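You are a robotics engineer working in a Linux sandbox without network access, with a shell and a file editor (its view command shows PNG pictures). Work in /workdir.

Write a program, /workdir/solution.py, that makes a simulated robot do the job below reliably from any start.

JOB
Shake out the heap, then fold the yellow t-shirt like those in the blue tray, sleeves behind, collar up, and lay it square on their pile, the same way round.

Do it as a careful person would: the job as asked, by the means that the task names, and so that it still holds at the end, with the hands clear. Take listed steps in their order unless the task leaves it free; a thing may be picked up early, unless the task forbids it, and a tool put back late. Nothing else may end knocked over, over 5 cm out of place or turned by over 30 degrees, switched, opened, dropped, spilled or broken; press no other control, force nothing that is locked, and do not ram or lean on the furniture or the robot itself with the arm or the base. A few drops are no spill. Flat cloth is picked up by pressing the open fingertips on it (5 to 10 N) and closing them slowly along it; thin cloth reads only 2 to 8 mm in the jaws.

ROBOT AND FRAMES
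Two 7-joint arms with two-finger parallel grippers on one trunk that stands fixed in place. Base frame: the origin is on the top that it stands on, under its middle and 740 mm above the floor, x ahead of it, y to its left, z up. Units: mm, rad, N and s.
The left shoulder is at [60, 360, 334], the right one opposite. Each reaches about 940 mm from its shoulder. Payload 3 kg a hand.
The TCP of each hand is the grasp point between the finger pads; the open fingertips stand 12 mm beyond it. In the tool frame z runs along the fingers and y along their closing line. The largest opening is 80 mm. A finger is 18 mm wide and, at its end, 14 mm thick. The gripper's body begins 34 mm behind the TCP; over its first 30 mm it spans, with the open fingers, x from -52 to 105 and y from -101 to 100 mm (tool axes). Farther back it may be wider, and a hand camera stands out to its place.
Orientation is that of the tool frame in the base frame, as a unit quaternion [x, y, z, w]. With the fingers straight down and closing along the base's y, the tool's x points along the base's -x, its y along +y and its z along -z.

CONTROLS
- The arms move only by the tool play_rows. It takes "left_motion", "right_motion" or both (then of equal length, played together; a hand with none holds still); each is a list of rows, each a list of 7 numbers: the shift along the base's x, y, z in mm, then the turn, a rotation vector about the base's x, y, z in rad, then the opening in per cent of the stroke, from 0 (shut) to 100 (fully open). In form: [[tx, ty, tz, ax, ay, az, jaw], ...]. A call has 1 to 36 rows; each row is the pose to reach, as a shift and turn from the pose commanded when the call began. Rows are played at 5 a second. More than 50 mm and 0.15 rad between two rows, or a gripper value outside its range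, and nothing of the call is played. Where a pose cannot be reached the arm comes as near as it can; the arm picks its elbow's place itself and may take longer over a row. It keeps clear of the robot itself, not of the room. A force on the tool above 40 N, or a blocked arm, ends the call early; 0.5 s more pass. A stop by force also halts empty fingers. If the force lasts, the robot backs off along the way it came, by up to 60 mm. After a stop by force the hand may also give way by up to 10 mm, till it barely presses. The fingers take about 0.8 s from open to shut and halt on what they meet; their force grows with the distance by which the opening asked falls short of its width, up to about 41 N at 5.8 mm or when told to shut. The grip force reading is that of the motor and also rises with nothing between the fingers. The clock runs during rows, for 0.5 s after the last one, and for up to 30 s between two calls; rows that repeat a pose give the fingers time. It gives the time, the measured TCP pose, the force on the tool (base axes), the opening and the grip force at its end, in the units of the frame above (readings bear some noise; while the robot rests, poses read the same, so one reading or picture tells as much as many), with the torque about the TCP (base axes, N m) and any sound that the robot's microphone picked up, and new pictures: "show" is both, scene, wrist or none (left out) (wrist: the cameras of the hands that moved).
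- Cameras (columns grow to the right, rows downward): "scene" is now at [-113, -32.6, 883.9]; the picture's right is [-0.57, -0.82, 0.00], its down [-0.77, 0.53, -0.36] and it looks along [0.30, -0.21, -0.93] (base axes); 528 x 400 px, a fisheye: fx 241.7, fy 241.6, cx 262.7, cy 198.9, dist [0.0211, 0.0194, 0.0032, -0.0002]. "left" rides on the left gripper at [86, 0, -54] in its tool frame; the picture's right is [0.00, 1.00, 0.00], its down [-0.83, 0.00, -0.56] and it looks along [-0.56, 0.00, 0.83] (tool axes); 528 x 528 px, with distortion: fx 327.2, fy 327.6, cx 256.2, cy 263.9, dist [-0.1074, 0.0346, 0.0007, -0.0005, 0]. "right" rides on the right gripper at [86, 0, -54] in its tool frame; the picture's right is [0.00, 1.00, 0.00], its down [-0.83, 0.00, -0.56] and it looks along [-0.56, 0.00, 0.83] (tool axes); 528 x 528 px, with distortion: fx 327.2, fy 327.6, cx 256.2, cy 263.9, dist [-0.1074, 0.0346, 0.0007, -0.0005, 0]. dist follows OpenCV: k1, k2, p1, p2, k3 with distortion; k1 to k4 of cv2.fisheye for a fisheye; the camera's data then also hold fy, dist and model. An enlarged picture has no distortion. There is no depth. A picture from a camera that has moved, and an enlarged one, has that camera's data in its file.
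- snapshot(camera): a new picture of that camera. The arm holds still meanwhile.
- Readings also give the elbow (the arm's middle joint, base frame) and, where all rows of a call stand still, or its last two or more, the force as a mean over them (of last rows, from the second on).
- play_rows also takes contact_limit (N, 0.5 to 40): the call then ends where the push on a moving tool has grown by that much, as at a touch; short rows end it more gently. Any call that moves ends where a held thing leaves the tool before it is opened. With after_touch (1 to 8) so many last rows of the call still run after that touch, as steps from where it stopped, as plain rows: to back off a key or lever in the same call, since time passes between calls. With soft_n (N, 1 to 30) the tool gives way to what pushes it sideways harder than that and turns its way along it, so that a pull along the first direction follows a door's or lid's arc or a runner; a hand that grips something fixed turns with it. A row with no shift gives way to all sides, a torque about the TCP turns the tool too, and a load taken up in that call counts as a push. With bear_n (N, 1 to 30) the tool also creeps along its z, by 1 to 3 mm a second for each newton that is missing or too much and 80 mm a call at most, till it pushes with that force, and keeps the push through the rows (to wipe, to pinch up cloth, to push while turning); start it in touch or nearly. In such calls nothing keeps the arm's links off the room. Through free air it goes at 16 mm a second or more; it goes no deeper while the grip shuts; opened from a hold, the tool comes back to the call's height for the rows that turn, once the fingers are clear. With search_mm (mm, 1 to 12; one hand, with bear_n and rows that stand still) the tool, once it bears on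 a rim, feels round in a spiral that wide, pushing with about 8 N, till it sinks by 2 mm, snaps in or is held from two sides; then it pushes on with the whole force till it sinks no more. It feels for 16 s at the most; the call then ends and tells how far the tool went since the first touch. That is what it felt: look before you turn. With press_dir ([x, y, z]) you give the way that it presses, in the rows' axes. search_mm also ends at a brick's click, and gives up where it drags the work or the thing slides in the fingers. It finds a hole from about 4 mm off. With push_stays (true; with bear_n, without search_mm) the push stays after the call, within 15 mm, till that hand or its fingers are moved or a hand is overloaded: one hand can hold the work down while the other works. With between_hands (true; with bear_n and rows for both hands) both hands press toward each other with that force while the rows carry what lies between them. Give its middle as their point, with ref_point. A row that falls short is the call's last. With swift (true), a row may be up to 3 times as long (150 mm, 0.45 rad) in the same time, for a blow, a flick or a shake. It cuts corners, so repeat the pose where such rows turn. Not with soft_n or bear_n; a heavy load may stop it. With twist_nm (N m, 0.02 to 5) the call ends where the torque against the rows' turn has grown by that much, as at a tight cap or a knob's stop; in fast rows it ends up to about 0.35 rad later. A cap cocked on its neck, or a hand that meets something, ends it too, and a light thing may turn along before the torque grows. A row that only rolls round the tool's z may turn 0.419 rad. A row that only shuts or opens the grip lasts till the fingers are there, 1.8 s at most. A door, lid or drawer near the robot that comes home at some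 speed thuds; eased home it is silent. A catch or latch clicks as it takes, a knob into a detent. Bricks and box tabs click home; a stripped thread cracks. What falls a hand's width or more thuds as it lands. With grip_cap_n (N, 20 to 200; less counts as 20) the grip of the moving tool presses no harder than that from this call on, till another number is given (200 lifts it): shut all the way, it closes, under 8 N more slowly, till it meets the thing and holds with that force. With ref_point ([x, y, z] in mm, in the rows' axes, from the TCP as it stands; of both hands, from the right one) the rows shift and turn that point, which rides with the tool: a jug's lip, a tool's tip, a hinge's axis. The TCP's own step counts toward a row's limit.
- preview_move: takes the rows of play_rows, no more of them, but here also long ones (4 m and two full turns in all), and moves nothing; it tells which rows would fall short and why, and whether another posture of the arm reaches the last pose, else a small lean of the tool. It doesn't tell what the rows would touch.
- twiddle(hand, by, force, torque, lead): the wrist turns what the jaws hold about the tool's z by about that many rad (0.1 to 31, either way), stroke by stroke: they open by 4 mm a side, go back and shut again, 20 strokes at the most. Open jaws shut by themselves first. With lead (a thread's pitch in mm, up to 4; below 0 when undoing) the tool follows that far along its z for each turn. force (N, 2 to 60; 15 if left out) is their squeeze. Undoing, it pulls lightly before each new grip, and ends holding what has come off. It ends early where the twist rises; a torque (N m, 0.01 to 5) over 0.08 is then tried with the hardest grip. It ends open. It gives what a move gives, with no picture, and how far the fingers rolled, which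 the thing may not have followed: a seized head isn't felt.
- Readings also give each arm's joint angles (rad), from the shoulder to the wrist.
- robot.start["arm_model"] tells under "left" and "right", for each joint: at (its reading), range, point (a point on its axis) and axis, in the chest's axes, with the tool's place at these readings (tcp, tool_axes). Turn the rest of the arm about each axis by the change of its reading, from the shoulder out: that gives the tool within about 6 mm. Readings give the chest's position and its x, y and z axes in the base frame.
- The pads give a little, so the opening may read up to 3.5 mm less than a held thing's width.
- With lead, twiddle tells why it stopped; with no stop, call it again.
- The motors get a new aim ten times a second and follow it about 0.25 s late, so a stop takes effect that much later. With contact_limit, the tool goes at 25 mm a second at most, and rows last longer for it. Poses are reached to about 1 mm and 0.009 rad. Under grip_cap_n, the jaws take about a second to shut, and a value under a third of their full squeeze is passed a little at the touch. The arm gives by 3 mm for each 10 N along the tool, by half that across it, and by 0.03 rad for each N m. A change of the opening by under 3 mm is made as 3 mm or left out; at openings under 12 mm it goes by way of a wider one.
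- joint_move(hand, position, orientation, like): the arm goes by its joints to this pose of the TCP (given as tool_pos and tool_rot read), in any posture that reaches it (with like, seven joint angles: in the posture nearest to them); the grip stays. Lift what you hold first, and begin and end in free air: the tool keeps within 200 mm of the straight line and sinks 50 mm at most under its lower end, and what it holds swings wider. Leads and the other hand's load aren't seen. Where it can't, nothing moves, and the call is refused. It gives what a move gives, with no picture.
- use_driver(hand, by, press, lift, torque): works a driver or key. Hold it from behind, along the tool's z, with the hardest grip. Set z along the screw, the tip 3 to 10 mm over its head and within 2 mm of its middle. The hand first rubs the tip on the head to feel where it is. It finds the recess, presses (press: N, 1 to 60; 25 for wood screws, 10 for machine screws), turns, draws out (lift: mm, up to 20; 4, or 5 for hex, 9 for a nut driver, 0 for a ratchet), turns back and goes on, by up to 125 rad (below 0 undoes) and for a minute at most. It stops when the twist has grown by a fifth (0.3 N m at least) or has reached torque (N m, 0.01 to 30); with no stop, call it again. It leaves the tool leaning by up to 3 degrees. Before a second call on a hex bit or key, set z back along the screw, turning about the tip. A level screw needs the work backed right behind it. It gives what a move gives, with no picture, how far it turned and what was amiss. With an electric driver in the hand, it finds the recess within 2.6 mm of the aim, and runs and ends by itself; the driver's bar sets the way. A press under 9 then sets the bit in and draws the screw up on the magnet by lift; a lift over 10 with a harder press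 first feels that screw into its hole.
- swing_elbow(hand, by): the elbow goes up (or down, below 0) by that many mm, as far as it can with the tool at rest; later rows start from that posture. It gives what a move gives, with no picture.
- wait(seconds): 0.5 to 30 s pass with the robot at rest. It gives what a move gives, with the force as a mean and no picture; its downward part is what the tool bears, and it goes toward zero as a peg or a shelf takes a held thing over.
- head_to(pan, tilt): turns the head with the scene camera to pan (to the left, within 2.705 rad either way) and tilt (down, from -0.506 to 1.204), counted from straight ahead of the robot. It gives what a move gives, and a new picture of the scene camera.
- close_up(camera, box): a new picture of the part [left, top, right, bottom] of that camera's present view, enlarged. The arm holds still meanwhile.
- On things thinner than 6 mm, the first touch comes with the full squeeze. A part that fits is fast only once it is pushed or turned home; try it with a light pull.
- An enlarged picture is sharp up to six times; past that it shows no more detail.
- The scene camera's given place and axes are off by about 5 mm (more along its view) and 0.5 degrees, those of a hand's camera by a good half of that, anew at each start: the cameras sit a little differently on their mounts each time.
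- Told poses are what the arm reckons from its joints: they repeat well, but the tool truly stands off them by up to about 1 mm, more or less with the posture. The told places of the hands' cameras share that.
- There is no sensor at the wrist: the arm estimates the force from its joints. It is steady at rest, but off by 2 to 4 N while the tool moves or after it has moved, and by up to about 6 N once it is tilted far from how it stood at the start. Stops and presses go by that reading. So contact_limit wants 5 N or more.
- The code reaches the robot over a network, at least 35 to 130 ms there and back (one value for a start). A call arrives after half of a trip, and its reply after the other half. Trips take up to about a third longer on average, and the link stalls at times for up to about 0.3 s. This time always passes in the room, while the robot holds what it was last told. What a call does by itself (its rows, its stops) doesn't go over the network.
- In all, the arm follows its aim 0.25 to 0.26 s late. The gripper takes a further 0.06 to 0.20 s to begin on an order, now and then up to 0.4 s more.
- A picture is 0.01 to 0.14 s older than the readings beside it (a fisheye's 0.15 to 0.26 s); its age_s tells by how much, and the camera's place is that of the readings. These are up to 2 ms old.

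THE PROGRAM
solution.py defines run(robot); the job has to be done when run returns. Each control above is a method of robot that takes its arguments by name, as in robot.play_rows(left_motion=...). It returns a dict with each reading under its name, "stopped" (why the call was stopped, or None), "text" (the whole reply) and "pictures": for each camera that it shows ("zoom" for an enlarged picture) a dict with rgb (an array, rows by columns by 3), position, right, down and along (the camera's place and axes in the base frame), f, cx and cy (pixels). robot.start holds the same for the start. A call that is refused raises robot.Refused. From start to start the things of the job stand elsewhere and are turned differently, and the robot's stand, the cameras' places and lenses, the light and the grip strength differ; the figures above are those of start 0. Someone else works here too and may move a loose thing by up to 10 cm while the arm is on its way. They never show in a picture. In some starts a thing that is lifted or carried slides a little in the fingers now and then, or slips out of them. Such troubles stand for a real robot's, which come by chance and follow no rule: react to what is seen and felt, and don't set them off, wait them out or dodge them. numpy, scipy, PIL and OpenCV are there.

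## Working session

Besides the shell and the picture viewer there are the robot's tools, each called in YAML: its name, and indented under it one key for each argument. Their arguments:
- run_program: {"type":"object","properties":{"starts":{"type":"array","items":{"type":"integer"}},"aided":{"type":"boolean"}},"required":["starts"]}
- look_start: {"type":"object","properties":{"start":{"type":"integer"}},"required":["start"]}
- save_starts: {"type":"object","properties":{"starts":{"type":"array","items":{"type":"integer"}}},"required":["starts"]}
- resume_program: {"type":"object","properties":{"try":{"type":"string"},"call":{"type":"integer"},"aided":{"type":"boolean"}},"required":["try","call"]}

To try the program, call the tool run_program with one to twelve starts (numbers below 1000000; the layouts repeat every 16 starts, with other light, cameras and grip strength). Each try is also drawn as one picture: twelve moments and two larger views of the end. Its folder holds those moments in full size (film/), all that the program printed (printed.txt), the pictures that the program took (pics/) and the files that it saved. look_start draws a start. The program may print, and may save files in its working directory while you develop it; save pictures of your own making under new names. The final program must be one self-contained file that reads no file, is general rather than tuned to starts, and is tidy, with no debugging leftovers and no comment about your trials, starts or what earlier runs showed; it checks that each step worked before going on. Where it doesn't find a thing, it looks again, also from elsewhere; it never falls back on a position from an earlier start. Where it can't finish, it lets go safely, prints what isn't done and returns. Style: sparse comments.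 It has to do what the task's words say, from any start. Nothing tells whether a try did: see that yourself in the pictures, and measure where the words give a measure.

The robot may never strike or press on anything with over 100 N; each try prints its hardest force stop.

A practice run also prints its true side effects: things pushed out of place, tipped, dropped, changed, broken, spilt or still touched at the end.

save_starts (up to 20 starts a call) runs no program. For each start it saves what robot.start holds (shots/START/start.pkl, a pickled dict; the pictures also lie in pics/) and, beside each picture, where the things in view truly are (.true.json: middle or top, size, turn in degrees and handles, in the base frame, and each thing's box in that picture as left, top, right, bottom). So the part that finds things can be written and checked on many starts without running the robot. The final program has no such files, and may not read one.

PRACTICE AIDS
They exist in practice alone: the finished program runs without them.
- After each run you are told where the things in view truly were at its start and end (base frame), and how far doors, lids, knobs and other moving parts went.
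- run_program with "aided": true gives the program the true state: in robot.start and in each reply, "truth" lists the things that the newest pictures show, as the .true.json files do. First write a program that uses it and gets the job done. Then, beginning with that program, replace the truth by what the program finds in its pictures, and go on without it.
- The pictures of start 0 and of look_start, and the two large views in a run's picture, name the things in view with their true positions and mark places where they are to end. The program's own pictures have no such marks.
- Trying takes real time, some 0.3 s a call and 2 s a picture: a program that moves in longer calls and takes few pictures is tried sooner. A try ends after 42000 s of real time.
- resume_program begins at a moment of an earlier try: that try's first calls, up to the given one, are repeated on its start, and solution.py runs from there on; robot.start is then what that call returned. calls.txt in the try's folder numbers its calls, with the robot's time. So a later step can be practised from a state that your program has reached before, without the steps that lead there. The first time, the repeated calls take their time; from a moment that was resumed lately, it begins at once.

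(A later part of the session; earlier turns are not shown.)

```bash
cd /workdir/runs; cat 008_start10/log.txt | cut -c1-330; ls 008_start10
```

```text
[0 0s] start 10 {'w': 30, 'over': -4, 'zrel': 24, 'sweep': 0, 'roll': 0, 'cross': 'collar', 'cw': 36, 'czrel': 34, 'csweep': 0, 'croll': 0, 'carry': 'side', 'kw': 50, 'grip_u': 125}
[1 3s]   mv 7 l [345, 590, 420] F[1, 2, 1] g80.0 q[-0.6, -0.6, -0.1, 2.4, -0.0, 1.3, -0.6] r [345, -590, 421] F[0, 1, 1] g80.0 q[-0.0, -0.7, -0.5, 2.4, -0.3, 1.4, -0.4]
[3 5s]   mv 15 l [386, 476, 406] F[0, 2, 2] g80.0 q[-0.6, -0.8, 0.2, 2.6, 0.2, 1.2, -0.1] r [399, -370, 290] F[0, 0, 0] g80.0 q[0.3, -0.6, -0.4, 2.8, -0.3, 1.0, -0.6]
[4 5s] draw 1 pile [[325.0, 289.0, 2.0], [385.0, 294.0, 1.0], [441.0, 322.0, 1.0], [327.0, 223.0, 1.0]] [422.0, 267.0, 22.0] 96.0 0.2
[5 8s]   mv 22 l [567, 567, 318] F[0, 1, 1] g80.0 q[-0.7, 0.3, 0.3, 1.7, -0.1, 1.6, 0.0] r [400, -370, 289] F[-1, -1, 0] g80.0 q[0.3, -0.6, -0.4, 2.8, -0.3, 1.0, -0.6]
[6 8s] draw 2 pile [[325.0, 289.0, 2.0], [385.0, 294.0, 1.0], [441.0, 322.0, 1.0], [327.0, 223.0, 1.0]] [422.0, 267.0, 22.0] 96.0 0.2
[6 8s] pile [511. 543.] -178 [185. 224.] top 35.7
[6 8s] edges [(92, 418), (0, 714), (94, 362)]
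[7 9s]   mv 29 l [381, 263, 545] F[0, 2, 1] g80.0 q[-0.4, -0.5, 0.5, 1.9, 0.2, 2.0, -0.2] r [400, -369, 290] F[0, 0, -2] g80.0 q[0.3, -0.6, -0.4, 2.8, -0.3, 1.0, -0.6]
[8 9s] shirt area 28940 False None
[8 9s] draw 3 state [[325.0, 289.0, 2.0], [385.0, 294.0, 1.0], [441.0, 322.0, 1.0], [327.0, 223.0, 1.0]] [422.0, 267.0, 22.0] 96.0 0.2
[10 12s]   mv 38 l [364, 273, 150] F[-1, 0, 2] g48.0 q[-0.2, -0.3, 0.5, 2.9, 0.3, 0.6, -1.0] r [400, -370, 290] F[-1, 1, -1] g80.0 q[0.3, -0.6, -0.4, 2.8, -0.3, 1.0, -0.6]
[11 19s]   mv 256 l [364, 274, 62] F[0, 2, 1] g6.5 q[-0.3, 0.1, 0.5, 2.9, -0.2, 0.3, -0.7]
[12 22s]   mv 379 l [450, 0, 740] F[-2, 1, 1] g4.2 q[-0.1, -0.3, 0.5, 1.6, 0.5, 1.3, -0.6] r [580, -241, 340] F[-6, 3, -2] g80.0 q[1.8, -1.1, -1.7, 2.0, 0.3, 1.3, -1.8]
[13 22s] draw 4 tip [[420.0, -34.0, 388.0], [494.0, -23.0, 465.0], [467.0, 9.0, 606.0], [495.0, -61.0, 477.0]] [491.0, 44.0, 672.0] 755.0 0.1
[14 24s]   mv 429 r [434, -165, 435] F[-4, 4, -4] g80.0 q[1.4, -1.2, -1.1, 2.7, 0.8, 0.6, -1.9]
[15 24s] draw 5 tip [[425.0, -85.0, 391.0], [503.0, -53.0, 467.0], [470.0, -2.0, 603.0], [504.0, -88.0, 483.0]] [489.0, 41.0, 669.0] 755.0 0.11
[15 24s] tip [429.   2. 433.]
[16 24s] peek 6 hang [[417.0, -76.0, 390.0], [498.0, -47.0, 466.0], [469.0, 1.0, 604.0], [500.0, -83.0, 481.0]] [489.0, 43.0, 671.0] 755.0
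[17 28s]   mv 561 r [428, 7, 434] F[-5, 5, -6] g2.5 q[2.1, -1.5, -1.2, 2.5, 1.4, 0.1, -2.6]
[19 30s]   mv 636 l [450, 176, 470] F[-1, 1, 2] g4.2 q[0.0, -0.6, 0.1, 2.4, 0.8, 1.2, -1.5] r [451, -71, 521] F[-2, 3, -3] g2.5 q[1.1, -0.6, -0.5, 2.4, 0.6, 0.7, -1.2]
[20 32s]   mv 671 l [450, 176, 470] F[-1, 1, 2] g79.7 q[0.0, -0.6, 0.1, 2.4, 0.8, 1.2, -1.5]
[21 34s]   mv 738 l [580, 240, 340] F[0, 2, 2] g79.7 q[0.0, 0.3, -0.2, 1.9, 1.2, 1.9, -2.4] r [449, 0, 740] F[-1, 2, -5] g2.5 q[0.8, -0.3, -0.1, 1.6, 0.2, 1.2, -0.4]
[22 34s] draw 8 tip [[424.0, -21.0, 755.0], [421.0, 72.0, 545.0], [498.0, -13.0, 310.0], [448.0, -78.0, 464.0]] [538.0, 6.0, 367.0] 775.0 0.1
[23 36s]   mv 777 l [478, 164, 357] F[0, 1, 1] g79.7 q[0.1, -0.1, -0.1, 2.5, 1.5, 1.6, -2.4]
[24 36s] draw 9 tip [[423.0, -21.0, 755.0], [413.0, 71.0, 546.0], [496.0, 1.0, 309.0], [464.0, -72.0, 462.0]] [535.0, 19.0, 366.0] 775.0 0.1
[24 36s] tip [478. -14. 338.]
[25 36s] peek 10 hang [[424.0, -21.0, 755.0], [413.0, 72.0, 547.0], [493.0, 4.0, 308.0], [463.0, -70.0, 462.0]] [533.0, 21.0, 366.0] 775.0
[26 41s]   mv 919 l [478, -18, 338] F[-2, 1, 2] g4.4 q[0.3, 0.1, 0.1, 2.4, 2.0, 1.5, -2.6]
[27 41s] length 403
[28 43s]   mv 1001 l [450, 70, 521] F[-1, 1, 1] g4.3 q[0.2, -0.5, 0.2, 2.4, 1.1, 1.0, -1.5] r [450, -253, 470] F[-2, 2, -2] g2.5 q[0.8, -0.8, -0.6, 2.5, 0.2, 1.1, -1.2]
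[29 44s]   mv 1046 r [450, -252, 470] F[-3, 2, -2] g79.9 q[0.8, -0.8, -0.6, 2.5, 0.2, 1.1, -1.2]
[30 46s]   mv 1098 l [450, 0, 740] F[-3, 1, 2] g4.3 q[-0.0, -0.3, 0.5, 1.6, 0.5, 1.3, -0.5] r [581, -240, 340] F[-8, 3, -2] g79.9 q[1.9, -1.0, -1.7, 2.0, 0.4, 1.3, -1.9]
[31 46s] draw 12 tip [[483.0, -49.0, 294.0], [519.0, 28.0, 444.0], [445.0, 18.0, 723.0], [532.0, 33.0, 446.0]] [476.0, 27.0, 703.0] 766.0 0.08
[32 47s]   mv 1145 r [453, -166, 345] F[-6, 4, -5] g79.9 q[1.5, -1.1, -1.4, 2.7, 0.9, 0.7, -2.2]
[33 47s] draw 13 tip [[460.0, -65.0, 295.0], [518.0, 23.0, 443.0], [445.0, 18.0, 722.0], [532.0, 28.0, 445.0]] [477.0, 26.0, 702.0] 765.0 0.09
[33 47s] tip [456.  -7. 332.]
[34 47s] peek 14 hang [[466.0, -66.0, 294.0], [520.0, 21.0, 443.0], [445.0, 18.0, 722.0], [534.0, 26.0, 445.0]] [478.0, 27.0, 701.0] 765.0
[35 51s]   mv 1257 r [456, -3, 331] F[-7, 5, -5] g1.7 q[2.1, -1.5, -1.5, 2.5, 1.2, 0.3, -2.7]
[36 51s] length 409
[37 53s]   mv 1382 l [450, 257, 471] F[-1, 0, 3] g4.3 q[0.0, -0.6, -0.0, 2.4, 0.7, 1.3, -1.6] r [450, -70, 521] F[-4, 3, -5] g1.6 q[1.1, -0.6, -0.5, 2.4, 0.6, 0.7, -1.2]
[38 55s]   mv 1419 l [450, 257, 470] F[-2, 0, 3] g80.0 q[0.0, -0.6, -0.1, 2.4, 0.7, 1.3, -1.6]
[39 56s]   mv 1455 l [580, 240, 340] F[-1, 3, 0] g80.0 q[0.1, 0.3, -0.3, 1.9, 1.2, 1.9, -2.4] r [450, 0, 740] F[0, 2, -5] g1.4 q[0.8, -0.3, -0.1, 1.6, 0.2, 1.2, -0.4]
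[40 56s] draw 16 tip [[455.0, -4.0, 767.0], [406.0, -30.0, 522.0], [411.0, -61.0, 293.0], [483.0, -99.0, 435.0]] [481.0, -71.0, 322.0] 769.0 0.1
[41 58s]   mv 1486 l [457, 164, 333] F[-3, 1, 1] g80.0 q[0.2, -0.1, -0.2, 2.6, 1.5, 1.6, -2.5]
[42 58s] draw 17 tip [[455.0, -4.0, 767.0], [413.0, 17.0, 516.0], [435.0, 33.0, 283.0], [434.0, -47.0, 420.0]] [498.0, -9.0, 313.0] 767.0 0.1
[42 58s] tip [455. -11. 316.]
[43 58s] peek 18 hang [[455.0, -4.0, 767.0], [410.0, 0.0, 517.0], [433.0, 5.0, 283.0], [441.0, -70.0, 424.0]] [498.0, -28.0, 314.0] 767.0
[44 64s]   mv 1631 l [454, -13, 317] F[-3, 2, 3] g4.7 q[0.4, 0.1, -0.0, 2.5, 2.0, 1.6, -2.7]
[45 64s] length 423
[46 66s]   mv 1706 l [450, 208, 479] F[0, -1, 0] g4.7 q[0.1, -0.5, 0.2, 2.2, 0.2, 1.4, -1.4] r [450, -208, 481] F[0, 3, 0] g1.4 q[0.8, -0.5, -0.4, 2.2, -0.0, 1.4, -1.1]
[47 68s]   mv 1761 l [450, 207, 480] F[-2, 1, 1] g4.7 q[0.1, -0.5, 0.2, 2.2, 0.2, 1.4, -1.4] r [450, -207, 479] F[-2, 2, -1] g1.4 q[0.8, -0.5, -0.4, 2.2, -0.0, 1.4, -1.1]
[48 68s] peek 20 held [[462.0, -185.0, 492.0], [473.0, -52.0, 285.0], [434.0, 229.0, 457.0], [501.0, -8.0, 187.0]] [451.0, 187.0, 343.0] 505.0
[48 68s] place [340. 120.] 160 cost 62
[49 70s]   mv 1813 l [731, 199, 370] F[-1, 0, 2] g4.7 q[0.1, 0.4, 0.2, 1.4, -0.1, 1.3, -1.6] r [588, -191, 370] F[0, 1, -1] g1.4 q[0.7, -0.0, -0.4, 2.0, -0.0, 1.2, -0.9]
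[50 73s]   mv 1890 l [410, 315, 25] F[1, 0, 4] g4.7 q[0.1, 0.3, 0.0, 2.8, -0.2, 0.0, -1.6] r [268, -76, 24] F[0, 2, 1] g1.4 q[1.0, 0.3, -0.0, 2.8, 0.2, 0.0, -0.5]
[51 75s]   mv 1919 l [411, 314, 104] F[-1, 0, 1] g43.7 q[-0.1, -0.0, 0.2, 2.9, 0.0, 0.3, -1.8] r [270, -75, 104] F[0, 1, -1] g43.8 q[1.2, -0.0, -0.3, 2.9, -0.0, 0.3, -0.3]
[52 76s]   mv 1936 l [487, 66, 544] F[0, 0, 1] g43.7 q[0.0, 0.2, 0.7, 1.3, -0.1, 2.0, 0.1] r [399, -370, 290] F[-1, 1, 0] g43.8 q[0.5, -0.7, -0.6, 2.8, -0.4, 1.1, -0.5]
[53 76s] shirt area 81232 False fit 0.88 yoke 0.85 body 0.20
[53 76s] draw 21 state [[295.0, -78.0, 19.0], [479.0, 29.0, 7.0], [417.0, 346.0, 1.0], [618.0, 19.0, 6.0]] [525.0, 262.0, 2.0] 42.0 0.55
[53 76s] draw 22 shoulders [[295.0, -78.0, 19.0], [479.0, 29.0, 7.0], [417.0, 346.0, 1.0], [618.0, 19.0, 6.0]] [525.0, 262.0, 2.0] 42.0 0.55
[54 79s]   mv 1953 l [413, 330, 44] F[-1, 2, 2] g29.8 q[-0.2, 0.2, 0.2, 2.8, -0.4, 0.1, -0.5] r [575, 136, 44] F[-1, 1, -1] g29.8 q[0.9, 0.9, -0.2, 1.5, 0.2, 0.8, -1.6]
[55 82s]   mv 2017 l [404, 321, 18] F[2, 2, 16] g3.0 q[-0.0, 0.3, 0.0, 2.8, -0.5, -0.0, -0.4] r [564, 127, 15] F[0, 3, 6] g2.2 q[0.9, 0.9, -0.2, 1.5, 0.2, 0.7, -1.6]
[56 82s] peek 23 pinch [[296.0, -80.0, 19.0], [482.0, 29.0, 7.0], [420.0, 344.0, 1.0], [622.0, 24.0, 6.0]] [516.0, 250.0, 7.0] 43.0
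[57 84s]   mv 2079 l [447, 128, 474] F[0, 0, 1] g2.9 q[0.1, -0.4, 0.3, 2.1, 0.3, 1.4, -1.2] r [448, -130, 476] F[-1, 1, -1] g2.2 q[0.9, -0.4, -0.4, 2.1, -0.0, 1.3, -1.0]
[58 87s]   mv 2112 l [450, 129, 479] F[-1, 1, 1] g2.9 q[0.1, -0.4, 0.3, 2.1, 0.3, 1.4, -1.2] r [450, -128, 480] F[-1, 1, -1] g2.2 q[0.9, -0.4, -0.4, 2.1, -0.0, 1.3, -1.0]
[59 87s] peek 24 held [[449.0, -142.0, 91.0], [421.0, 122.0, 102.0], [414.0, 156.0, 373.0], [411.0, -154.0, 372.0]] [482.0, -1.0, 454.0] 485.0
[60 87s] draw 25 face [[443.0, -144.0, 91.0], [416.0, 131.0, 104.0], [418.0, 179.0, 377.0], [415.0, -192.0, 380.0]] [481.0, -1.0, 453.0] 485.0 0.16
[60 87s] place [580. 160.] 40 cost 482
[61 89s]   mv 2175 l [193, 3, 428] F[0, 2, 1] g2.9 q[0.2, -0.8, 0.7, 2.3, 0.5, 1.5, -0.2] r [358, -194, 428] F[0, 1, 0] g2.2 q[1.0, -0.8, -0.4, 2.5, -0.2, 1.4, -1.5]
[62 92s]   mv 2258 l [498, 258, 24] F[-1, 0, 1] g2.9 q[-0.3, 0.5, 0.4, 2.5, -0.7, 0.3, -0.2] r [663, 62, 25] F[-1, 0, 1] g2.2 q[0.9, 1.0, -0.3, 1.3, 0.4, 0.8, -1.8]
[63 94s]   mv 2280 l [497, 259, 104] F[0, 2, 0] g44.3 q[-0.5, 0.2, 0.7, 2.6, -0.3, 0.4, -0.4] r [662, 61, 103] F[1, 1, 0] g43.4 q[0.9, 0.9, -0.4, 1.4, 0.4, 0.9, -1.8]
[64 96s]   mv 2285 l [471, 59, 544] F[0, 2, 2] g44.3 q[-0.3, 0.2, 1.0, 1.4, -0.1, 2.0, 0.1] r [400, -370, 289] F[1, 2, 1] g43.4 q[0.6, -0.8, -0.7, 2.7, -0.5, 1.1, -0.4]
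[65 96s] shirt area 133776 False fit 0.94 yoke 0.75 body 0.73
[65 96s] draw 26 state [[404.0, -196.0, 15.0], [212.0, 34.0, 3.0], [391.0, 285.0, 1.0], [612.0, -24.0, 29.0]] [606.0, 179.0, 5.0] 32.0 0.88
[65 96s] draw 27 side [[404.0, -196.0, 15.0], [212.0, 34.0, 3.0], [391.0, 285.0, 1.0], [612.0, -24.0, 29.0]] [606.0, 179.0, 5.0] 32.0 0.88
[66 99s]   mv 2300 l [620, -55, 45] F[-1, 1, 2] g30.4 q[-0.0, 1.1, 0.9, 1.5, -1.0, 1.0, -1.3] r [411, -183, 45] F[1, -1, 0] g29.5 q[0.9, 0.3, -0.4, 2.7, 0.5, 0.2, -0.6]
[67 102s]   mv 2343 l [610, -47, 16] F[1, -1, 9] g2.5 q[-0.0, 1.1, 0.8, 1.6, -1.0, 0.9, -1.3] r [402, -172, 16] F[0, 1, 4] g2.4 q[0.8, 0.4, -0.2, 2.7, 0.6, 0.1, -0.7]
[68 102s] peek 28 pinch [[391.0, -180.0, 12.0], [214.0, 31.0, 2.0], [391.0, 285.0, 1.0], [614.0, -26.0, 9.0]] [606.0, 178.0, 5.0] 29.0
[69 104s]   mv 2397 l [499, 79, 24] F[1, 0, 3] g2.5 q[-0.4, 0.8, 0.8, 2.2, -1.1, 0.7, -1.1] r [348, -113, 23] F[-1, -1, 2] g2.4 q[1.0, 0.3, -0.2, 2.7, 0.6, 0.1, -0.5]
[70 104s] peek 29 over [[338.0, -121.0, 19.0], [214.0, 31.0, 2.0], [391.0, 285.0, 1.0], [516.0, 81.0, 3.0]] [606.0, 180.0, 4.0] 47.0
[71 106s]   mv 2424 l [500, 79, 104] F[0, 0, 1] g40.6 q[-0.5, 0.7, 1.1, 2.3, -0.9, 0.8, -1.2] r [347, -113, 104] F[1, 0, -3] g40.4 q[1.4, 0.0, -0.6, 2.8, 0.0, 0.3, -0.0]
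[72 108s]   mv 2428 l [464, 51, 543] F[0, 0, 2] g40.6 q[-1.4, -0.3, 1.8, 1.4, 0.2, 2.0, -0.2] r [400, -370, 290] F[1, 1, -1] g40.4 q[0.7, -0.8, -0.7, 2.7, -0.6, 1.1, -0.3]
[73 108s] fit 0.92 yoke 0.45 body 0.53 [ 19. -20.] -4
[73 108s] draw 30 side [[334.0, -121.0, 14.0], [214.0, 31.0, 2.0], [391.0, 285.0, 1.0], [517.0, 80.0, 5.0]] [606.0, 179.0, 4.0] 44.0 0.7
[74 111s]   mv 2437 l [395, 277, 45] F[0, 0, 3] g31.2 q[-1.4, 0.9, 1.2, 2.7, -1.6, 0.9, -1.2] r [227, 39, 45] F[-1, 0, 0] g31.4 q[1.5, 0.3, -0.2, 2.6, 0.3, 0.2, 0.2]
[75 112s]   TEXT play_rows stopped in row 5 (right hand): the force on the tool passed its limit at 40 N (the readings are from after the stop); the commanded pose is now the measured one 
[75 112s]   mv 2454 l [397, 275, 15] F[0, 0, 4] g17.8 q[-1.3, 1.0, 1.1, 2.7, -1.7, 0.8, -1.1] r [228, 38, 16] F[0, 1, 3] g16.6 q[1.4, 0.4, -0.2, 2.6, 0.4, 0.2, 0.2]
[75 112s] SETBACK stopped in row 5 (right hand): the force on the tool passed its limit at 40 N (the readings are from after the stop); the commanded pose is now the measured one
[76 112s] peek 31 setback [[334.0, -122.0, 14.0], [215.0, 31.0, 1.0], [395.0, 283.0, 1.0], [517.0, 80.0, 5.0]] [605.0, 180.0, 4.0] 44.0
[77 114s]   mv 2481 l [397, 276, 15] F[-3, 1, 6] g60.0 q[-1.3, 1.0, 1.1, 2.7, -1.7, 0.9, -1.1] r [228, 38, 15] F[-1, 2, 4] g59.4 q[1.4, 0.4, -0.1, 2.6, 0.4, 0.2, 0.2]
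[78 115s]   mv 2496 l [396, 276, 200] F[-1, 1, 1] g60.1 q[-1.7, 1.0, 1.9, 2.8, -1.1, 1.2, -1.4] r [228, 37, 199] F[0, 2, 0] g59.5 q[1.6, -0.1, -0.4, 2.6, -0.1, 0.7, 0.5]
[79 117s]   mv 2502 l [346, 590, 419] F[-1, 1, 2] g60.1 q[-2.6, 1.1, 2.3, 2.4, -0.7, 1.7, 0.0] r [346, -589, 419] F[0, 2, -1] g59.5 q[0.5, -1.0, -0.8, 2.4, -0.7, 1.6, -0.0]
[81 121s]   mv 2511 l [441, 72, 544] F[0, 0, 2] g60.1 q[-1.8, 0.0, 2.5, 1.5, -0.0, 1.9, 0.0] r [400, -370, 290] F[-1, 0, -1] g59.5 q[0.9, -1.0, -0.9, 2.7, -0.7, 1.3, -0.2]
[82 121s] shirt area 106060 False fit 0.91 yoke 0.42 body 0.55
[82 121s] draw 32 state [[334.0, -122.0, 14.0], [219.0, 25.0, 2.0], [396.0, 282.0, 1.0], [517.0, 80.0, 5.0]] [605.0, 179.0, 4.0] 44.0 0.7
[83 124s]   mv 2519 l [366, -123, 45] F[-1, 1, 2] g36.1 q[-1.5, -0.7, 2.5, 2.1, 0.7, 0.6, 0.2] r [400, -370, 291] F[-1, -1, 0] g59.5 q[0.9, -1.0, -0.9, 2.7, -0.7, 1.3, -0.2]
[84 127s]   mv 2573 l [374, -110, 17] F[-2, -3, 16] g8.4 q[-1.5, -0.8, 2.5, 2.1, 0.8, 0.6, 0.1]
[85 127s] peek 33 pinch [[351.0, -111.0, 16.0], [219.0, 25.0, 2.0], [396.0, 282.0, 1.0], [516.0, 79.0, 5.0]] [607.0, 179.0, 5.0] 44.0
[86 130s]   mv 2654 l [450, 4, 734] F[-2, 0, 0] g3.6 q[-1.0, 0.7, 2.3, 1.6, -0.6, 1.3, 0.1] r [580, -239, 339] F[-5, 4, -2] g77.5 q[1.8, -1.4, -1.5, 2.0, -0.1, 1.2, -1.5]
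[87 130s] draw 34 tip [[434.0, 15.0, 713.0], [429.0, -74.0, 465.0], [457.0, 8.0, 267.0], [530.0, 34.0, 432.0]] [443.0, -56.0, 312.0] 734.0 0.11
[88 132s]   mv 2678 r [477, -166, 311] F[-5, 3, -4] g77.5 q[1.6, -1.5, -1.6, 2.7, 0.2, 0.5, -1.7]
[89 132s] draw 35 tip [[434.0, 15.0, 713.0], [420.0, -82.0, 467.0], [436.0, -15.0, 267.0], [514.0, 29.0, 428.0]] [426.0, -71.0, 314.0] 733.0 0.11
[89 132s] tip [464.  39. 303.]
[90 132s] peek 36 hang [[434.0, 15.0, 713.0], [422.0, -80.0, 467.0], [439.0, -13.0, 267.0], [514.0, 33.0, 429.0]] [429.0, -68.0, 313.0] 733.0
[91 137s]   mv 2745 r [464, 42, 303] F[-6, 4, -5] g6.0 q[2.2, -1.7, -1.5, 2.4, 1.0, 0.1, -2.6]
[93 140s]   mv 2797 l [449, 276, 471] F[-2, 2, 0] g3.5 q[-1.7, 1.4, 2.2, 2.4, -0.6, 1.3, -0.6] r [450, -71, 520] F[-2, 4, -4] g6.0 q[1.2, -0.7, -0.5, 2.4, 0.5, 0.7, -1.1]
[94 141s]   mv 2826 l [450, 276, 470] F[-2, 1, 1] g79.9 q[-1.7, 1.4, 2.2, 2.4, -0.6, 1.3, -0.6]
[95 143s]   mv 2877 l [580, 240, 340] F[-2, 2, 1] g79.9 q[-1.3, 1.5, 1.6, 2.0, -0.1, 1.2, -1.5] r [450, 1, 740] F[-1, 2, -5] g6.0 q[0.9, -0.3, -0.2, 1.6, 0.2, 1.2, -0.3]
[96 143s] draw 38 tip [[465.0, 81.0, 338.0], [401.0, 57.0, 465.0], [423.0, -21.0, 735.0], [525.0, 7.0, 544.0]] [442.0, 18.0, 756.0] 769.0 0.09
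[97 145s]   mv 2921 l [438, 164, 388] F[-2, 2, 3] g79.9 q[-1.7, 1.5, 1.8, 2.8, 0.3, 0.5, -1.6]
[98 145s] draw 39 tip [[458.0, 67.0, 337.0], [405.0, 47.0, 463.0], [423.0, -21.0, 735.0], [524.0, 5.0, 544.0]] [442.0, 17.0, 756.0] 769.0 0.08
[98 145s] tip [460.  50. 355.]
[99 145s] peek 40 hang [[454.0, 64.0, 337.0], [403.0, 44.0, 463.0], [423.0, -21.0, 735.0], [523.0, 5.0, 544.0]] [442.0, 17.0, 756.0] 769.0
[100 150s]   mv 3009 l [459, 47, 355] F[-2, 3, 2] g3.4 q[-1.2, 1.6, 1.7, 2.6, 0.8, 0.2, -2.3]
[101 150s] length 388
[102 152s]   mv 3044 l [450, 70, 519] F[-2, 3, 2] g3.4 q[-2.0, 0.7, 2.6, 2.4, 0.5, 0.7, -1.1] r [449, -240, 469] F[-4, 2, -3] g6.0 q[0.9, -0.8, -0.6, 2.5, 0.2, 1.0, -1.2]
[103 153s]   mv 3057 r [451, -240, 471] F[-2, 2, -4] g79.4 q[0.9, -0.8, -0.6, 2.5, 0.2, 1.0, -1.2]
[104 155s]   mv 3091 l [450, 0, 741] F[-2, 1, 2] g3.4 q[-1.7, 0.4, 2.6, 1.6, -0.1, 1.2, -0.2] r [579, -241, 341] F[-5, 4, -2] g79.4 q[1.9, -1.0, -1.7, 2.0, 0.4, 1.3, -1.9]
[105 155s] draw 42 tip [[441.0, 16.0, 736.0], [508.0, 75.0, 526.0], [475.0, -12.0, 275.0], [420.0, -27.0, 444.0]] [435.0, -6.0, 334.0] 762.0 0.11
[106 156s]   mv 3108 r [490, -166, 322] F[-5, 5, -4] g79.4 q[1.6, -1.2, -1.5, 2.6, 0.7, 0.6, -2.1]
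[107 156s] draw 43 tip [[441.0, 16.0, 736.0], [498.0, 72.0, 523.0], [460.0, -28.0, 275.0], [414.0, -41.0, 445.0]] [424.0, -24.0, 335.0] 762.0 0.11
[107 156s] tip [484.  24. 314.]
[108 156s] peek 44 hang [[441.0, 16.0, 736.0], [497.0, 71.0, 523.0], [453.0, -28.0, 276.0], [411.0, -41.0, 445.0]] [419.0, -24.0, 335.0] 762.0
[109 162s]   mv 3208 r [485, 30, 314] F[-6, 3, -4] g6.0 q[2.2, -1.5, -1.6, 2.4, 1.2, 0.3, -2.7]
[110 162s] length 429
[111 165s]   mv 3268 l [450, 211, 480] F[0, -1, 2] g3.4 q[-1.8, 0.8, 2.4, 2.2, -0.4, 1.4, -0.8] r [450, -210, 480] F[0, 2, -2] g6.0 q[0.9, -0.6, -0.5, 2.2, -0.1, 1.4, -1.1]
[112 167s]   mv 3314 l [450, 210, 480] F[-2, 1, 1] g3.4 q[-1.8, 0.8, 2.4, 2.2, -0.4, 1.4, -0.8] r [450, -210, 480] F[-1, 1, -1] g6.0 q[0.9, -0.6, -0.5, 2.2, -0.1, 1.4, -1.1]
[113 167s] peek 46 held [[451.0, 227.0, 485.0], [475.0, 41.0, 269.0], [439.0, -237.0, 473.0], [489.0, 11.0, 240.0]] [450.0, -183.0, 412.0] 506.0
[113 167s] place [ 340. -120.] -160 cost 62
[114 170s]   mv 3361 l [588, 194, 370] F[-2, 0, 2] g3.4 q[-1.5, 0.0, 1.8, 2.0, -0.0, 1.2, -0.9] r [733, -202, 370] F[-1, 2, -1] g5.9 q[0.7, 0.5, -0.7, 1.3, 0.3, 1.4, -1.9]
[115 172s]   mv 3424 l [267, 78, 24] F[0, 0, 2] g3.4 q[-1.5, -0.4, 2.7, 2.7, 1.1, 0.2, -1.1] r [412, -318, 26] F[1, 1, 6] g6.1 q[0.6, 0.3, -0.2, 2.8, 0.8, 0.1, -2.4]
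[116 174s]   mv 3458 l [268, 78, 104] F[-1, 1, 2] g44.2 q[-0.3, -0.1, 1.3, 2.9, 0.3, 0.3, -0.5] r [412, -317, 102] F[0, 0, 0] g44.2 q[0.9, -0.0, -0.8, 2.9, -0.1, 0.3, -1.7]
[117 177s]   mv 3484 l [400, 369, 290] F[-1, -2, 2] g44.2 q[-0.4, -0.7, 0.4, 2.8, 0.3, 1.0, -1.1] r [485, -66, 544] F[0, 0, 0] g44.2 q[0.8, 0.1, -0.2, 1.3, 0.0, 2.0, -0.0]
[118 177s] shirt area 62392 False fit 0.77 yoke 0.75 body 0.00
[118 177s] draw 47 state [[285.0, 123.0, 8.0], [506.0, -10.0, 3.0], [399.0, -352.0, 12.0], [529.0, -35.0, 1.0]] [450.0, -278.0, 2.0] 43.0 0.44
[118 177s] draw 48 shoulders [[285.0, 123.0, 8.0], [506.0, -10.0, 3.0], [399.0, -352.0, 12.0], [529.0, -35.0, 1.0]] [450.0, -278.0, 2.0] 43.0 0.44
[119 180s]   mv 3499 l [519, -58, 44] F[0, 1, 2] g30.2 q[0.2, 0.8, 0.6, 1.9, -0.7, 0.7, -0.8] r [429, -287, 44] F[0, 0, 0] g30.2 q[0.5, 0.3, -0.2, 2.8, 0.4, 0.2, -1.3]
[120 181s]   TEXT play_rows stopped in row 7 (right hand): the force on the tool passed its limit at 46 N (the readings are from after the stop); the commanded pose is now the measured one 
[120 181s]   mv 3554 l [514, -58, 17] F[-1, 1, 4] g5.8 q[0.2, 0.8, 0.6, 1.9, -0.7, 0.7, -0.8] r [425, -284, 20] F[1, 1, 10] g5.8 q[0.4, 0.3, -0.1, 2.7, 0.5, 0.1, -1.3]
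[120 181s] SETBACK stopped in row 7 (right hand): the force on the tool passed its limit at 46 N (the readings are from after the stop); the commanded pose is now the measured one
[121 181s] peek 49 setback [[288.0, 120.0, 8.0], [515.0, -14.0, 2.0], [394.0, -351.0, 8.0], [530.0, -36.0, 7.0]] [451.0, -277.0, 2.0] 37.0
[121 181s] QUIT
calls.txt
d01_pile.png
d02_pile.png
d03_state.png
d04_tip.png
d05_tip.png
d06_hang.png
d07_caught.png
d08_tip.png
d09_tip.png
d10_hang.png
d11_caught.png
d12_tip.png
d13_tip.png
d14_hang.png
d15_caught.png
d16_tip.png
d17_tip.png
d18_hang.png
d19_caught.png
d20_held.png
d21_state.png
d22_shoulders.png
d23_pinch.png
d24_held.png
d25_face.png
d26_state.png
d27_side.png
d28_pinch.png
d29_over.png
d30_side.png
d31_setback.png
d32_state.png
d33_pinch.png
d34_tip.png
d35_tip.png
d36_hang.png
d37_caught.png
d38_tip.png
d39_tip.png
d40_hang.png
d41_caught.png
d42_tip.png
d43_tip.png
d44_hang.png
d45_caught.png
d46_held.png
d47_state.png
d48_shoulders.png
d49_setback.png
film
film.png
log.txt
pics
printed.txt
solution.py
```

```bash
cd /workdir/runs; for s in 13 14 7 1 2 8 12 4 3 5 9; do echo "== $s"; grep -v ' mv \| draw \| peek ' 008_start$s/log.txt | cut -c1-260; done
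```

```text
== 13
[0 0s] start 13 {'w': 30, 'over': 3, 'zrel': 22, 'sweep': 25, 'roll': 0, 'cross': 'collar', 'cw': 36, 'czrel': 27, 'csweep': 35, 'croll': 0, 'carry': 'side', 'kw': 36, 'grip_u': 110}
[6 6s] pile [525. 536.] -180 [182. 222.] top 38.2
[6 6s] edges [(90, 430), (-1, 722), (94, 354)]
[8 8s] shirt area 29216 False None
[15 16s] tip [436. -27. 405.]
[24 26s] tip [481. -12. 271.]
[27 33s] length 470
[30 38s] place [320. 160.] 150 cost 71
[35 47s] shirt area 84244 False fit 0.91 yoke 0.83 body 0.31
[37 51s]   TEXT play_rows stopped in row 5 (left hand): the force on the tool passed its limit at 42 N (the readings are from after the stop); the commanded pose is now the measured one 
[37 51s] SETBACK stopped in row 5 (left hand): the force on the tool passed its limit at 42 N (the readings are from after the stop); the commanded pose is now the measured one
[44 59s] shirt area 82900 False fit 0.91 yoke 0.82 body 0.29
[46 63s]   TEXT play_rows stopped in row 5 (left hand): the force on the tool passed its limit at 40 N (the readings are from after the stop); the commanded pose is now the measured one 
[46 63s] SETBACK stopped in row 5 (left hand): the force on the tool passed its limit at 40 N (the readings are from after the stop); the commanded pose is now the measured one
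[47 63s] QUIT
== 14
[0 0s] start 14 {'w': 24, 'over': -4, 'zrel': 34, 'sweep': 0, 'roll': 20, 'cross': 'collar', 'cw': 30, 'czrel': 50, 'csweep': 0, 'croll': 25, 'carry': 'fold', 'kw': 50, 'grip_u': 145}
[6 7s] pile [424. 646.] -178 [179. 217.] top 42.8
[6 7s] edges [(92, 522), (0, 714), (96, 486)]
[8 10s] shirt area 29500 False None
[15 19s] tip [469. -34. 378.]
[24 30s] tip [456.  -8. 308.]
[27 37s] length 432
[30 42s] place [ 340. -120.] -160 cost 63
[35 51s] shirt area 71628 True fit 0.77 yoke 0.52 body 0.00
[37 55s]   TEXT play_rows stopped in row 5 (right hand): the force on the tool passed its limit at 40 N (the readings are from after the stop); the commanded pose is now the measured one 
[37 55s] SETBACK stopped in row 5 (right hand): the force on the tool passed its limit at 40 N (the readings are from after the stop); the commanded pose is now the measured one
[44 65s] shirt area 72816 True fit 0.79 yoke 0.50 body 0.00
[46 69s]   TEXT play_rows stopped in row 7 (right hand): the force on the tool passed its limit at 40 N (the readings are from after the stop); the commanded pose is now the measured one 
[46 69s] SETBACK stopped in row 7 (right hand): the force on the tool passed its limit at 40 N (the readings are from after the stop); the commanded pose is now the measured one
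[47 69s] QUIT
== 7
[0 0s] start 7 {'w': 36, 'over': 3, 'zrel': 29, 'sweep': 35, 'roll': 15, 'cross': 'hem', 'cw': 36, 'czrel': 30, 'csweep': 25, 'croll': 0, 'carry': 'collar', 'kw': 60, 'grip_u': 125}
[6 8s] pile [495. 750.] -180 [182. 220.] top 40.0
[6 8s] edges [(90, 645), (0, 706), (94, 582)]
[8 11s] shirt area 28376 False None
[15 21s] tip [464.   4. 389.]
[24 34s] tip [432.  -4. 347.]
[27 42s] length 394
[33 49s] tip [414.  -8. 293.]
[36 56s] length 448
[39 62s] place [ 340. -140.] -160 cost 70
[44 72s] shirt area 87000 False fit 0.90 yoke 0.93 body 0.22
[46 76s]   TEXT play_rows stopped in row 5 (left hand): the force on the tool passed its limit at 40 N (the readings are from after the stop); the commanded pose is now the measured one 
[46 76s] SETBACK stopped in row 5 (left hand): the force on the tool passed its limit at 40 N (the readings are from after the stop); the commanded pose is now the measured one
[53 84s] shirt area 85532 False fit 0.91 yoke 0.94 body 0.23
[55 88s]   TEXT play_rows stopped in row 5 (left hand): the force on the tool passed its limit at 40 N (the readings are from after the stop); the commanded pose is now the measured one 
[55 88s] SETBACK stopped in row 5 (left hand): the force on the tool passed its limit at 40 N (the readings are from after the stop); the commanded pose is now the measured one
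[56 88s] QUIT
== 1
[0 0s] start 1 {'w': 30, 'over': 3, 'zrel': 22, 'sweep': 25, 'roll': 0, 'cross': 'collar', 'cw': 36, 'czrel': 34, 'csweep': 0, 'croll': 0, 'carry': 'collar', 'kw': 60, 'grip_u': 145}
[6 7s] pile [ 484. -512.] 48 [185. 224.] top 39.4
[6 7s] edges [(-42, 597), (44, 554), (-47, 570)]
[8 9s] shirt area 29076 False None
[15 18s] tip [495.  53. 381.]
[24 28s] tip [510. -82. 277.]
[32 36s] tip [513.  -8. 289.]
[35 43s] length 455
[38 48s] place [ 320. -140.] -150 cost 131
[43 57s] shirt area 88120 False fit 0.90 yoke 0.93 body 0.32
[45 61s]   TEXT play_rows stopped in row 5 (right hand): the force on the tool passed its limit at 40 N (the readings are from after the stop); the commanded pose is now the measured one 
[45 61s] SETBACK stopped in row 5 (right hand): the force on the tool passed its limit at 40 N (the readings are from after the stop); the commanded pose is now the measured one
[52 70s] shirt area 86204 False fit 0.90 yoke 0.94 body 0.30
[59 81s] place [ 300. -120.] -140 cost 584
[64 92s] shirt area 137740 False fit 0.92 yoke 0.34 body 0.88
[71 102s] tip [460. -24. 254.]
[80 114s] tip [463.  82. 313.]
[83 118s] length 434
[86 122s] place [380.  40.] -180 cost 178
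[91 130s] shirt area 78576 False fit 0.82 yoke 0.90 body 0.14
[98 140s] place [ 300. -120.] -140 cost 584
[103 150s] shirt area 108692 False fit 0.78 yoke 0.65 body 0.20
[105 156s]   TEXT play_rows stopped in row 9 (right hand): the force on the tool passed its limit at 40 N (the readings are from after the stop); the commanded pose is now the measured one 
[105 156s] SETBACK stopped in row 9 (right hand): the force on the tool passed its limit at 40 N (the readings are from after the stop); the commanded pose is now the measured one
[106 156s] QUIT
== 2
[0 0s] start 2 {'w': 30, 'over': -4, 'zrel': 24, 'sweep': 0, 'roll': 0, 'cross': 'collar', 'cw': 36, 'czrel': 27, 'csweep': 35, 'croll': 0, 'carry': 'corner', 'kw': 50, 'grip_u': 110}
[6 8s] pile [746. 453.] 136 [182. 222.] top 43.1
[6 8s] edges [(46, 736), (-46, 410), (43, 730)]
[8 10s] shirt area 28284 False None
[15 20s] tip [458.  -2. 386.]
[24 30s] tip [454. -45. 345.]
[27 34s] length 398
[33 40s] tip [480.  -7. 360.]
[36 44s] length 382
[42 52s] tip [466.  56. 311.]
[45 55s] length 431
[48 60s] place [300. 240.] 150 cost 115
[53 69s] shirt area 67004 True fit 0.78 yoke 0.69 body 0.00
[55 73s]   TEXT play_rows stopped in row 6 (left hand): the force on the tool passed its limit at 42 N (the readings are from after the stop); the commanded pose is now the measured one 
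[55 73s] SETBACK stopped in row 6 (left hand): the force on the tool passed its limit at 42 N (the readings are from after the stop); the commanded pose is now the measured one
[62 81s] shirt area 66460 True fit 0.79 yoke 0.71 body 0.00
[69 93s] place [540. 220.] 40 cost 9014
[74 104s] shirt area 76292 False fit 0.86 yoke 0.83 body 0.08
[76 109s]   TEXT play_rows stopped in row 8 (left hand): the force on the tool passed its limit at 40 N (the readings are from after the stop); the commanded pose is now the measured one 
[76 109s] SETBACK stopped in row 8 (left hand): the force on the tool passed its limit at 40 N (the readings are from after the stop); the commanded pose is now the measured one
[77 109s] QUIT
== 8
[0 0s] start 8 {'w': 30, 'over': -4, 'zrel': 24, 'sweep': 0, 'roll': 0, 'cross': 'hem', 'cw': 36, 'czrel': 30, 'csweep': 25, 'croll': 0, 'carry': 'fold', 'kw': 50, 'grip_u': 110}
[6 6s] pile [ 419. -424.] 48 [181. 219.] top 40.4
[6 6s] edges [(-41, 489), (44, 538)]
[8 8s] shirt area 26428 False None
[15 18s] tip [461. -32. 374.]
[23 25s] tip [463.   7. 386.]
[32 40s] tip [451.  42. 296.]
[35 44s] length 446
[38 48s] place [300. 120.] 150 cost 1372
[43 58s] shirt area 88236 False fit 0.93 yoke 0.94 body 0.15
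[45 62s]   TEXT play_rows stopped in row 5 (left hand): the force on the tool passed its limit at 40 N (the readings are from after the stop); the commanded pose is now the measured one 
[45 62s] SETBACK stopped in row 5 (left hand): the force on the tool passed its limit at 40 N (the readings are from after the stop); the commanded pose is now the measured one
[52 72s] shirt area 86544 False fit 0.94 yoke 0.95 body 0.16
[59 82s] place [520. 160.] 50 cost 11486
[64 93s] shirt area 124840 False fit 0.94 yoke 0.50 body 0.53
[66 98s]   TEXT play_rows stopped in row 4 (left hand): the force on the tool passed its limit at 40 N (the readings are from after the stop); the commanded pose is now the measured one 
[66 98s] SETBACK stopped in row 4 (left hand): the force on the tool passed its limit at 40 N (the readings are from after the stop); the commanded pose is now the measured one
[67 98s] QUIT
== 12
[0 0s] start 12 {'w': 24, 'over': -4, 'zrel': 34, 'sweep': 0, 'roll': 20, 'cross': 'collar', 'cw': 36, 'czrel': 27, 'csweep': 35, 'croll': 0, 'carry': 'fold', 'kw': 36, 'grip_u': 145}
[6 6s] pile [ 355. -478.] 47 [181. 221.] top 38.8
[6 6s] edges [(-42, 479), (43, 550), (-49, 450)]
[8 8s] shirt area 29412 False None
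[15 18s] tip [445. -19. 371.]
[24 27s] tip [439.  59. 262.]
[27 30s] length 481
[30 35s] place [300. 120.] 150 cost 1874
[35 45s] shirt area 94232 False fit 0.94 yoke 0.91 body 0.10
[42 55s] place [520. -80.] -50 cost 11478
[47 64s] shirt area 142772 False fit 0.98 yoke 0.90 body 0.85
[49 69s]   TEXT play_rows stopped in row 5 (left hand): the force on the tool passed its limit at 40 N (the readings are from after the stop); the commanded pose is now the measured one 
[49 69s] SETBACK stopped in row 5 (left hand): the force on the tool passed its limit at 40 N (the readings are from after the stop); the commanded pose is now the measured one
[56 79s] shirt area 142880 False fit 0.96 yoke 0.89 body 0.78
[58 84s]   TEXT play_rows stopped in row 5 (left hand): the force on the tool passed its limit at 40 N (the readings are from after the stop); the commanded pose is now the measured one 
[58 84s] SETBACK stopped in row 5 (left hand): the force on the tool passed its limit at 40 N (the readings are from after the stop); the commanded pose is now the measured one
[59 84s] QUIT
== 4
[0 0s] start 4 {'w': 36, 'over': 3, 'zrel': 29, 'sweep': 35, 'roll': 15, 'cross': 'collar', 'cw': 36, 'czrel': 34, 'csweep': 0, 'croll': 0, 'carry': 'corner', 'kw': 60, 'grip_u': 110}
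[6 7s] pile [ 408. -438.] 45 [184. 224.] top 35.3
[6 7s] edges [(-45, 493), (44, 542), (-47, 490)]
[8 10s] shirt area 27380 False None
[15 21s] tip [432. -11. 489.]
[24 32s] tip [473.  51. 419.]
[27 40s] length 326
[33 47s] tip [433. -22. 315.]
[36 51s] length 425
[39 56s] place [300. 120.] 150 cost 312
[44 65s] shirt area 78544 False fit 0.91 yoke 0.69 body 0.11
[51 76s] place [520. 140.] 50 cost 7277
[56 86s] shirt area 105016 False fit 0.85 yoke 0.60 body 0.50
[63 99s] tip [505.  38. 327.]
[72 113s] tip [498. -16. 313.]
[75 117s] length 431
[78 122s] place [300. 120.] 150 cost 742
[83 132s] shirt area 76872 False fit 0.93 yoke 0.75 body 0.19
[85 138s]   TEXT play_rows stopped in row 9 (right hand): the force on the tool passed its limit at 40 N (the readings are from after the stop); the commanded pose is now the measured one 
[85 138s] SETBACK stopped in row 9 (right hand): the force on the tool passed its limit at 40 N (the readings are from after the stop); the commanded pose is now the measured one
[92 149s] shirt area 77404 False fit 0.92 yoke 0.80 body 0.16
[99 164s] place [520. 140.] 50 cost 7222
[104 174s] shirt area 112000 False fit 0.94 yoke 0.76 body 0.50
[111 185s] place [520. 140.] 50 cost 7226
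[116 197s] shirt area 122544 False fit 0.93 yoke 0.49 body 0.70
[117 201s] QUIT
== 3
[0 0s] start 3 {'w': 24, 'over': -4, 'zrel': 34, 'sweep': 0, 'roll': 20, 'cross': 'hem', 'cw': 36, 'czrel': 30, 'csweep': 25, 'croll': 0, 'carry': 'side', 'kw': 50, 'grip_u': 125}
[18 18s] SETBACK the tray with the pile was not found
[39 40s] SETBACK the tray with the pile was not found
[40 40s] QUIT
== 5
[0 0s] start 5 {'w': 36, 'over': 3, 'zrel': 29, 'sweep': 35, 'roll': 15, 'cross': 'collar', 'cw': 30, 'czrel': 50, 'csweep': 0, 'croll': 25, 'carry': 'side', 'kw': 65, 'grip_u': 145}
[6 7s] pile [802. 395.] 135 [181. 218.] top 42.6
[6 7s] edges [(45, 740), (-44, 526), (42, 730)]
[8 10s] shirt area 27856 False None
[15 20s] tip [448.  41. 388.]
[24 33s] tip [439.  27. 337.]
[27 37s] length 403
[33 44s] tip [506. -38. 316.]
[36 48s] length 430
[39 53s] place [340. 120.] 160 cost 62
[44 61s] shirt area 59952 True None
[47 65s] SETBACK the left hand has no cloth
[54 73s] shirt area 59784 True None
[61 83s] tip [465.   3. 493.]
[70 97s] tip [448.  16. 279.]
[73 101s] length 461
[76 106s] place [340. 140.] 160 cost 70
[81 115s] shirt area 84564 True fit 0.81 yoke 0.93 body 0.18
[88 126s] place [340. 200.] 130 cost 445
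[92 136s]   TEXT play_rows stopped in row 7 (right hand): the arm was blocked (forearm on something outside); the commanded pose is now the measured one the right forearm leant on something, up to 125 N | hardest press of base, trunk or arm so far: 118 N
[92 136s] SETBACK stopped in row 7 (right hand): the arm was blocked (forearm on something outside); the commanded pose is now the measured one
[93 136s] QUIT
== 9
[0 0s] start 9 {'w': 30, 'over': 3, 'zrel': 22, 'sweep': 25, 'roll': 0, 'cross': 'collar', 'cw': 30, 'czrel': 50, 'csweep': 0, 'croll': 25, 'carry': 'collar', 'kw': 45, 'grip_u': 125}
[1 2s]   TEXT play_rows stopped in row 7 (right hand): the arm was blocked; the commanded pose is now the measured one the right forearm leant on something, up to 106 N | hardest press of base, trunk or arm so far: 93 N
[1 2s] SETBACK stopped in row 7 (right hand): the arm was blocked; the commanded pose is now the measured one
[2 3s]   TEXT play_rows None the right forearm leant on something, up to 21 N | hardest press of base, trunk or arm so far: 93 N
[3 4s]   TEXT play_rows None hardest press of base, trunk or arm so far: 93 N
[4 6s]   TEXT play_rows stopped in row 2 (right hand): the arm was blocked; the commanded pose is now the measured one the right forearm leant on something, up to 45 N | hardest press of base, trunk or arm so far: 93 N
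[4 6s] SETBACK stopped in row 2 (right hand): the arm was blocked; the commanded pose is now the measured one
[4 6s] QUIT
```

```bash
cd /workdir; cat dev/mont.py; R=runs/008_start10; python3 dev/mont.py view/m.png 4 400 $R/d2[0-9]*.png $R/d3[0-2]*.png; echo; for s in 13 7 8 12; do echo "== $s"; grep -B3 -A1 'TEXT play_rows stopped' runs/008_start$s/log.txt | grep ' mv ' | cut -c1-260; done
```

```text
import sys,cv2,numpy as np,glob,os
# mont.py out cols height files...
out,cols,H=sys.argv[1],int(sys.argv[2]),int(sys.argv[3])
ims=[]
for f in sys.argv[4:]:
    im=cv2.imread(f); s=H/im.shape[0]; im=cv2.resize(im,None,fx=s,fy=s,interpolation=cv2.INTER_AREA if s<1 else cv2.INTER_CUBIC)
    cv2.putText(im,os.path.basename(f)[:-4],(4,16),0,0.5,(0,255,0),1); ims.append(im)
W=max(i.shape[1] for i in ims); H=max(i.shape[0] for i in ims)
rows=(len(ims)+cols-1)//cols; M=np.zeros((rows*H,cols*W,3),np.uint8)
for k,i in enumerate(ims): M[k//cols*H:k//cols*H+i.shape[0],k%cols*W:k%cols*W+i.shape[1]]=i
cv2.imwrite(out,M)

== 13
[36 49s]   mv 1155 l [458, 312, 45] F[-1, 0, 1] g30.0 q[-0.1, 0.3, 0.1, 2.7, -0.2, 0.2, -1.0] r [524, 102, 45] F[-1, 1, -1] g29.6 q[1.0, 0.8, -0.2, 1.8, 0.3, 0.7, -1.2]
[37 51s]   mv 1192 l [459, 310, 17] F[0, 0, 7] g16.8 q[-0.0, 0.4, 0.1, 2.7, -0.2, 0.1, -1.0] r [523, 102, 15] F[0, 0, 1] g16.8 q[1.0, 0.8, -0.2, 1.7, 0.3, 0.6, -1.3]
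[45 62s]   mv 1305 l [446, 307, 46] F[1, -2, 0] g30.4 q[-0.3, 0.3, 0.3, 2.7, -0.4, 0.2, -0.8] r [522, 104, 45] F[-2, 0, -1] g30.2 q[1.1, 0.8, -0.3, 1.8, 0.3, 0.7, -1.4]
[46 63s]   mv 1360 l [445, 307, 17] F[-1, 1, 6] g16.6 q[-0.2, 0.4, 0.2, 2.7, -0.5, 0.1, -0.7] r [521, 104, 15] F[-2, 1, 2] g15.1 q[1.1, 0.8, -0.3, 1.7, 0.4, 0.6, -1.4]
== 7
[45 74s]   mv 1635 l [354, 78, 45] F[0, -1, -2] g30.0 q[0.3, 0.3, 0.4, 2.6, -0.5, 0.2, 0.6] r [570, -56, 45] F[0, -1, 1] g29.7 q[0.5, 0.6, 0.0, 2.0, -0.0, 0.5, -2.0]
[46 76s]   mv 1656 l [353, 77, 15] F[-1, -1, 1] g16.4 q[0.4, 0.4, 0.2, 2.6, -0.6, 0.2, 0.7] r [569, -56, 15] F[1, -1, 3] g18.1 q[0.5, 0.7, 0.0, 2.0, -0.0, 0.5, -2.0]
[54 86s]   mv 1730 l [346, 70, 45] F[-1, -1, 1] g29.8 q[0.3, 0.3, 0.3, 2.7, -0.5, 0.2, 0.6] r [564, -55, 45] F[-1, -2, 1] g30.5 q[0.1, 0.6, 0.4, 2.0, -0.4, 0.6, -1.8]
[55 88s]   mv 1747 l [346, 70, 14] F[0, 1, 1] g16.2 q[0.4, 0.4, 0.2, 2.6, -0.6, 0.1, 0.7] r [564, -54, 15] F[1, -1, 3] g16.0 q[0.2, 0.7, 0.3, 2.0, -0.5, 0.5, -1.7]
== 8
[44 61s]   mv 1400 l [486, 224, 45] F[0, 0, 2] g30.4 q[0.4, 0.3, -0.1, 2.5, 0.1, 0.3, -1.3] r [502, 5, 46] F[1, 0, -2] g29.6 q[0.4, 0.6, 0.3, 2.1, -0.3, 0.5, -0.8]
[45 62s]   mv 1423 l [487, 222, 15] F[-1, 0, 2] g15.5 q[0.4, 0.4, -0.1, 2.5, 0.1, 0.2, -1.3] r [503, 6, 15] F[0, -1, 0] g17.0 q[0.4, 0.7, 0.2, 2.1, -0.3, 0.4, -0.7]
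[65 97s]   mv 1908 l [340, 228, 45] F[-1, 0, 1] g35.5 q[-0.5, 0.2, 0.7, 2.9, -0.6, 0.3, 1.2] r [400, -370, 289] F[-1, 1, 0] g43.7 q[0.1, -0.6, -0.2, 2.8, -0.1, 1.0, -0.7]
[66 98s]   mv 1933 l [341, 227, 17] F[0, 0, 4] g28.3 q[-0.3, 0.3, 0.5, 2.8, -0.8, 0.2, 1.4]
== 12
[48 67s]   mv 1430 l [177, 94, 45] F[-2, 0, 1] g24.1 q[1.6, 0.1, -0.4, 2.9, 0.2, 0.4, 0.2] r [324, -200, 45] F[0, 2, 1] g24.1 q[-0.0, 0.2, 0.4, 2.9, -0.4, 0.2, -1.5]
[49 69s]   mv 1451 l [177, 94, 17] F[0, 0, 6] g13.7 q[1.5, 0.3, -0.3, 2.8, 0.3, 0.3, 0.1] r [324, -199, 17] F[0, 0, 2] g13.3 q[0.2, 0.3, 0.2, 2.9, -0.6, 0.1, -1.3]
[57 83s]   mv 1536 l [168, 79, 44] F[0, 0, 1] g23.8 q[1.4, 0.1, -0.2, 2.9, 0.1, 0.3, 0.3] r [334, -197, 45] F[-1, 1, 2] g24.5 q[-0.0, 0.2, 0.4, 2.9, -0.4, 0.2, -1.5]
[58 84s]   mv 1554 l [168, 81, 16] F[0, 0, 0] g11.5 q[1.4, 0.3, -0.1, 2.8, 0.2, 0.3, 0.2] r [335, -197, 17] F[1, 1, 2] g13.0 q[0.2, 0.3, 0.2, 2.8, -0.6, 0.1, -1.4]
```

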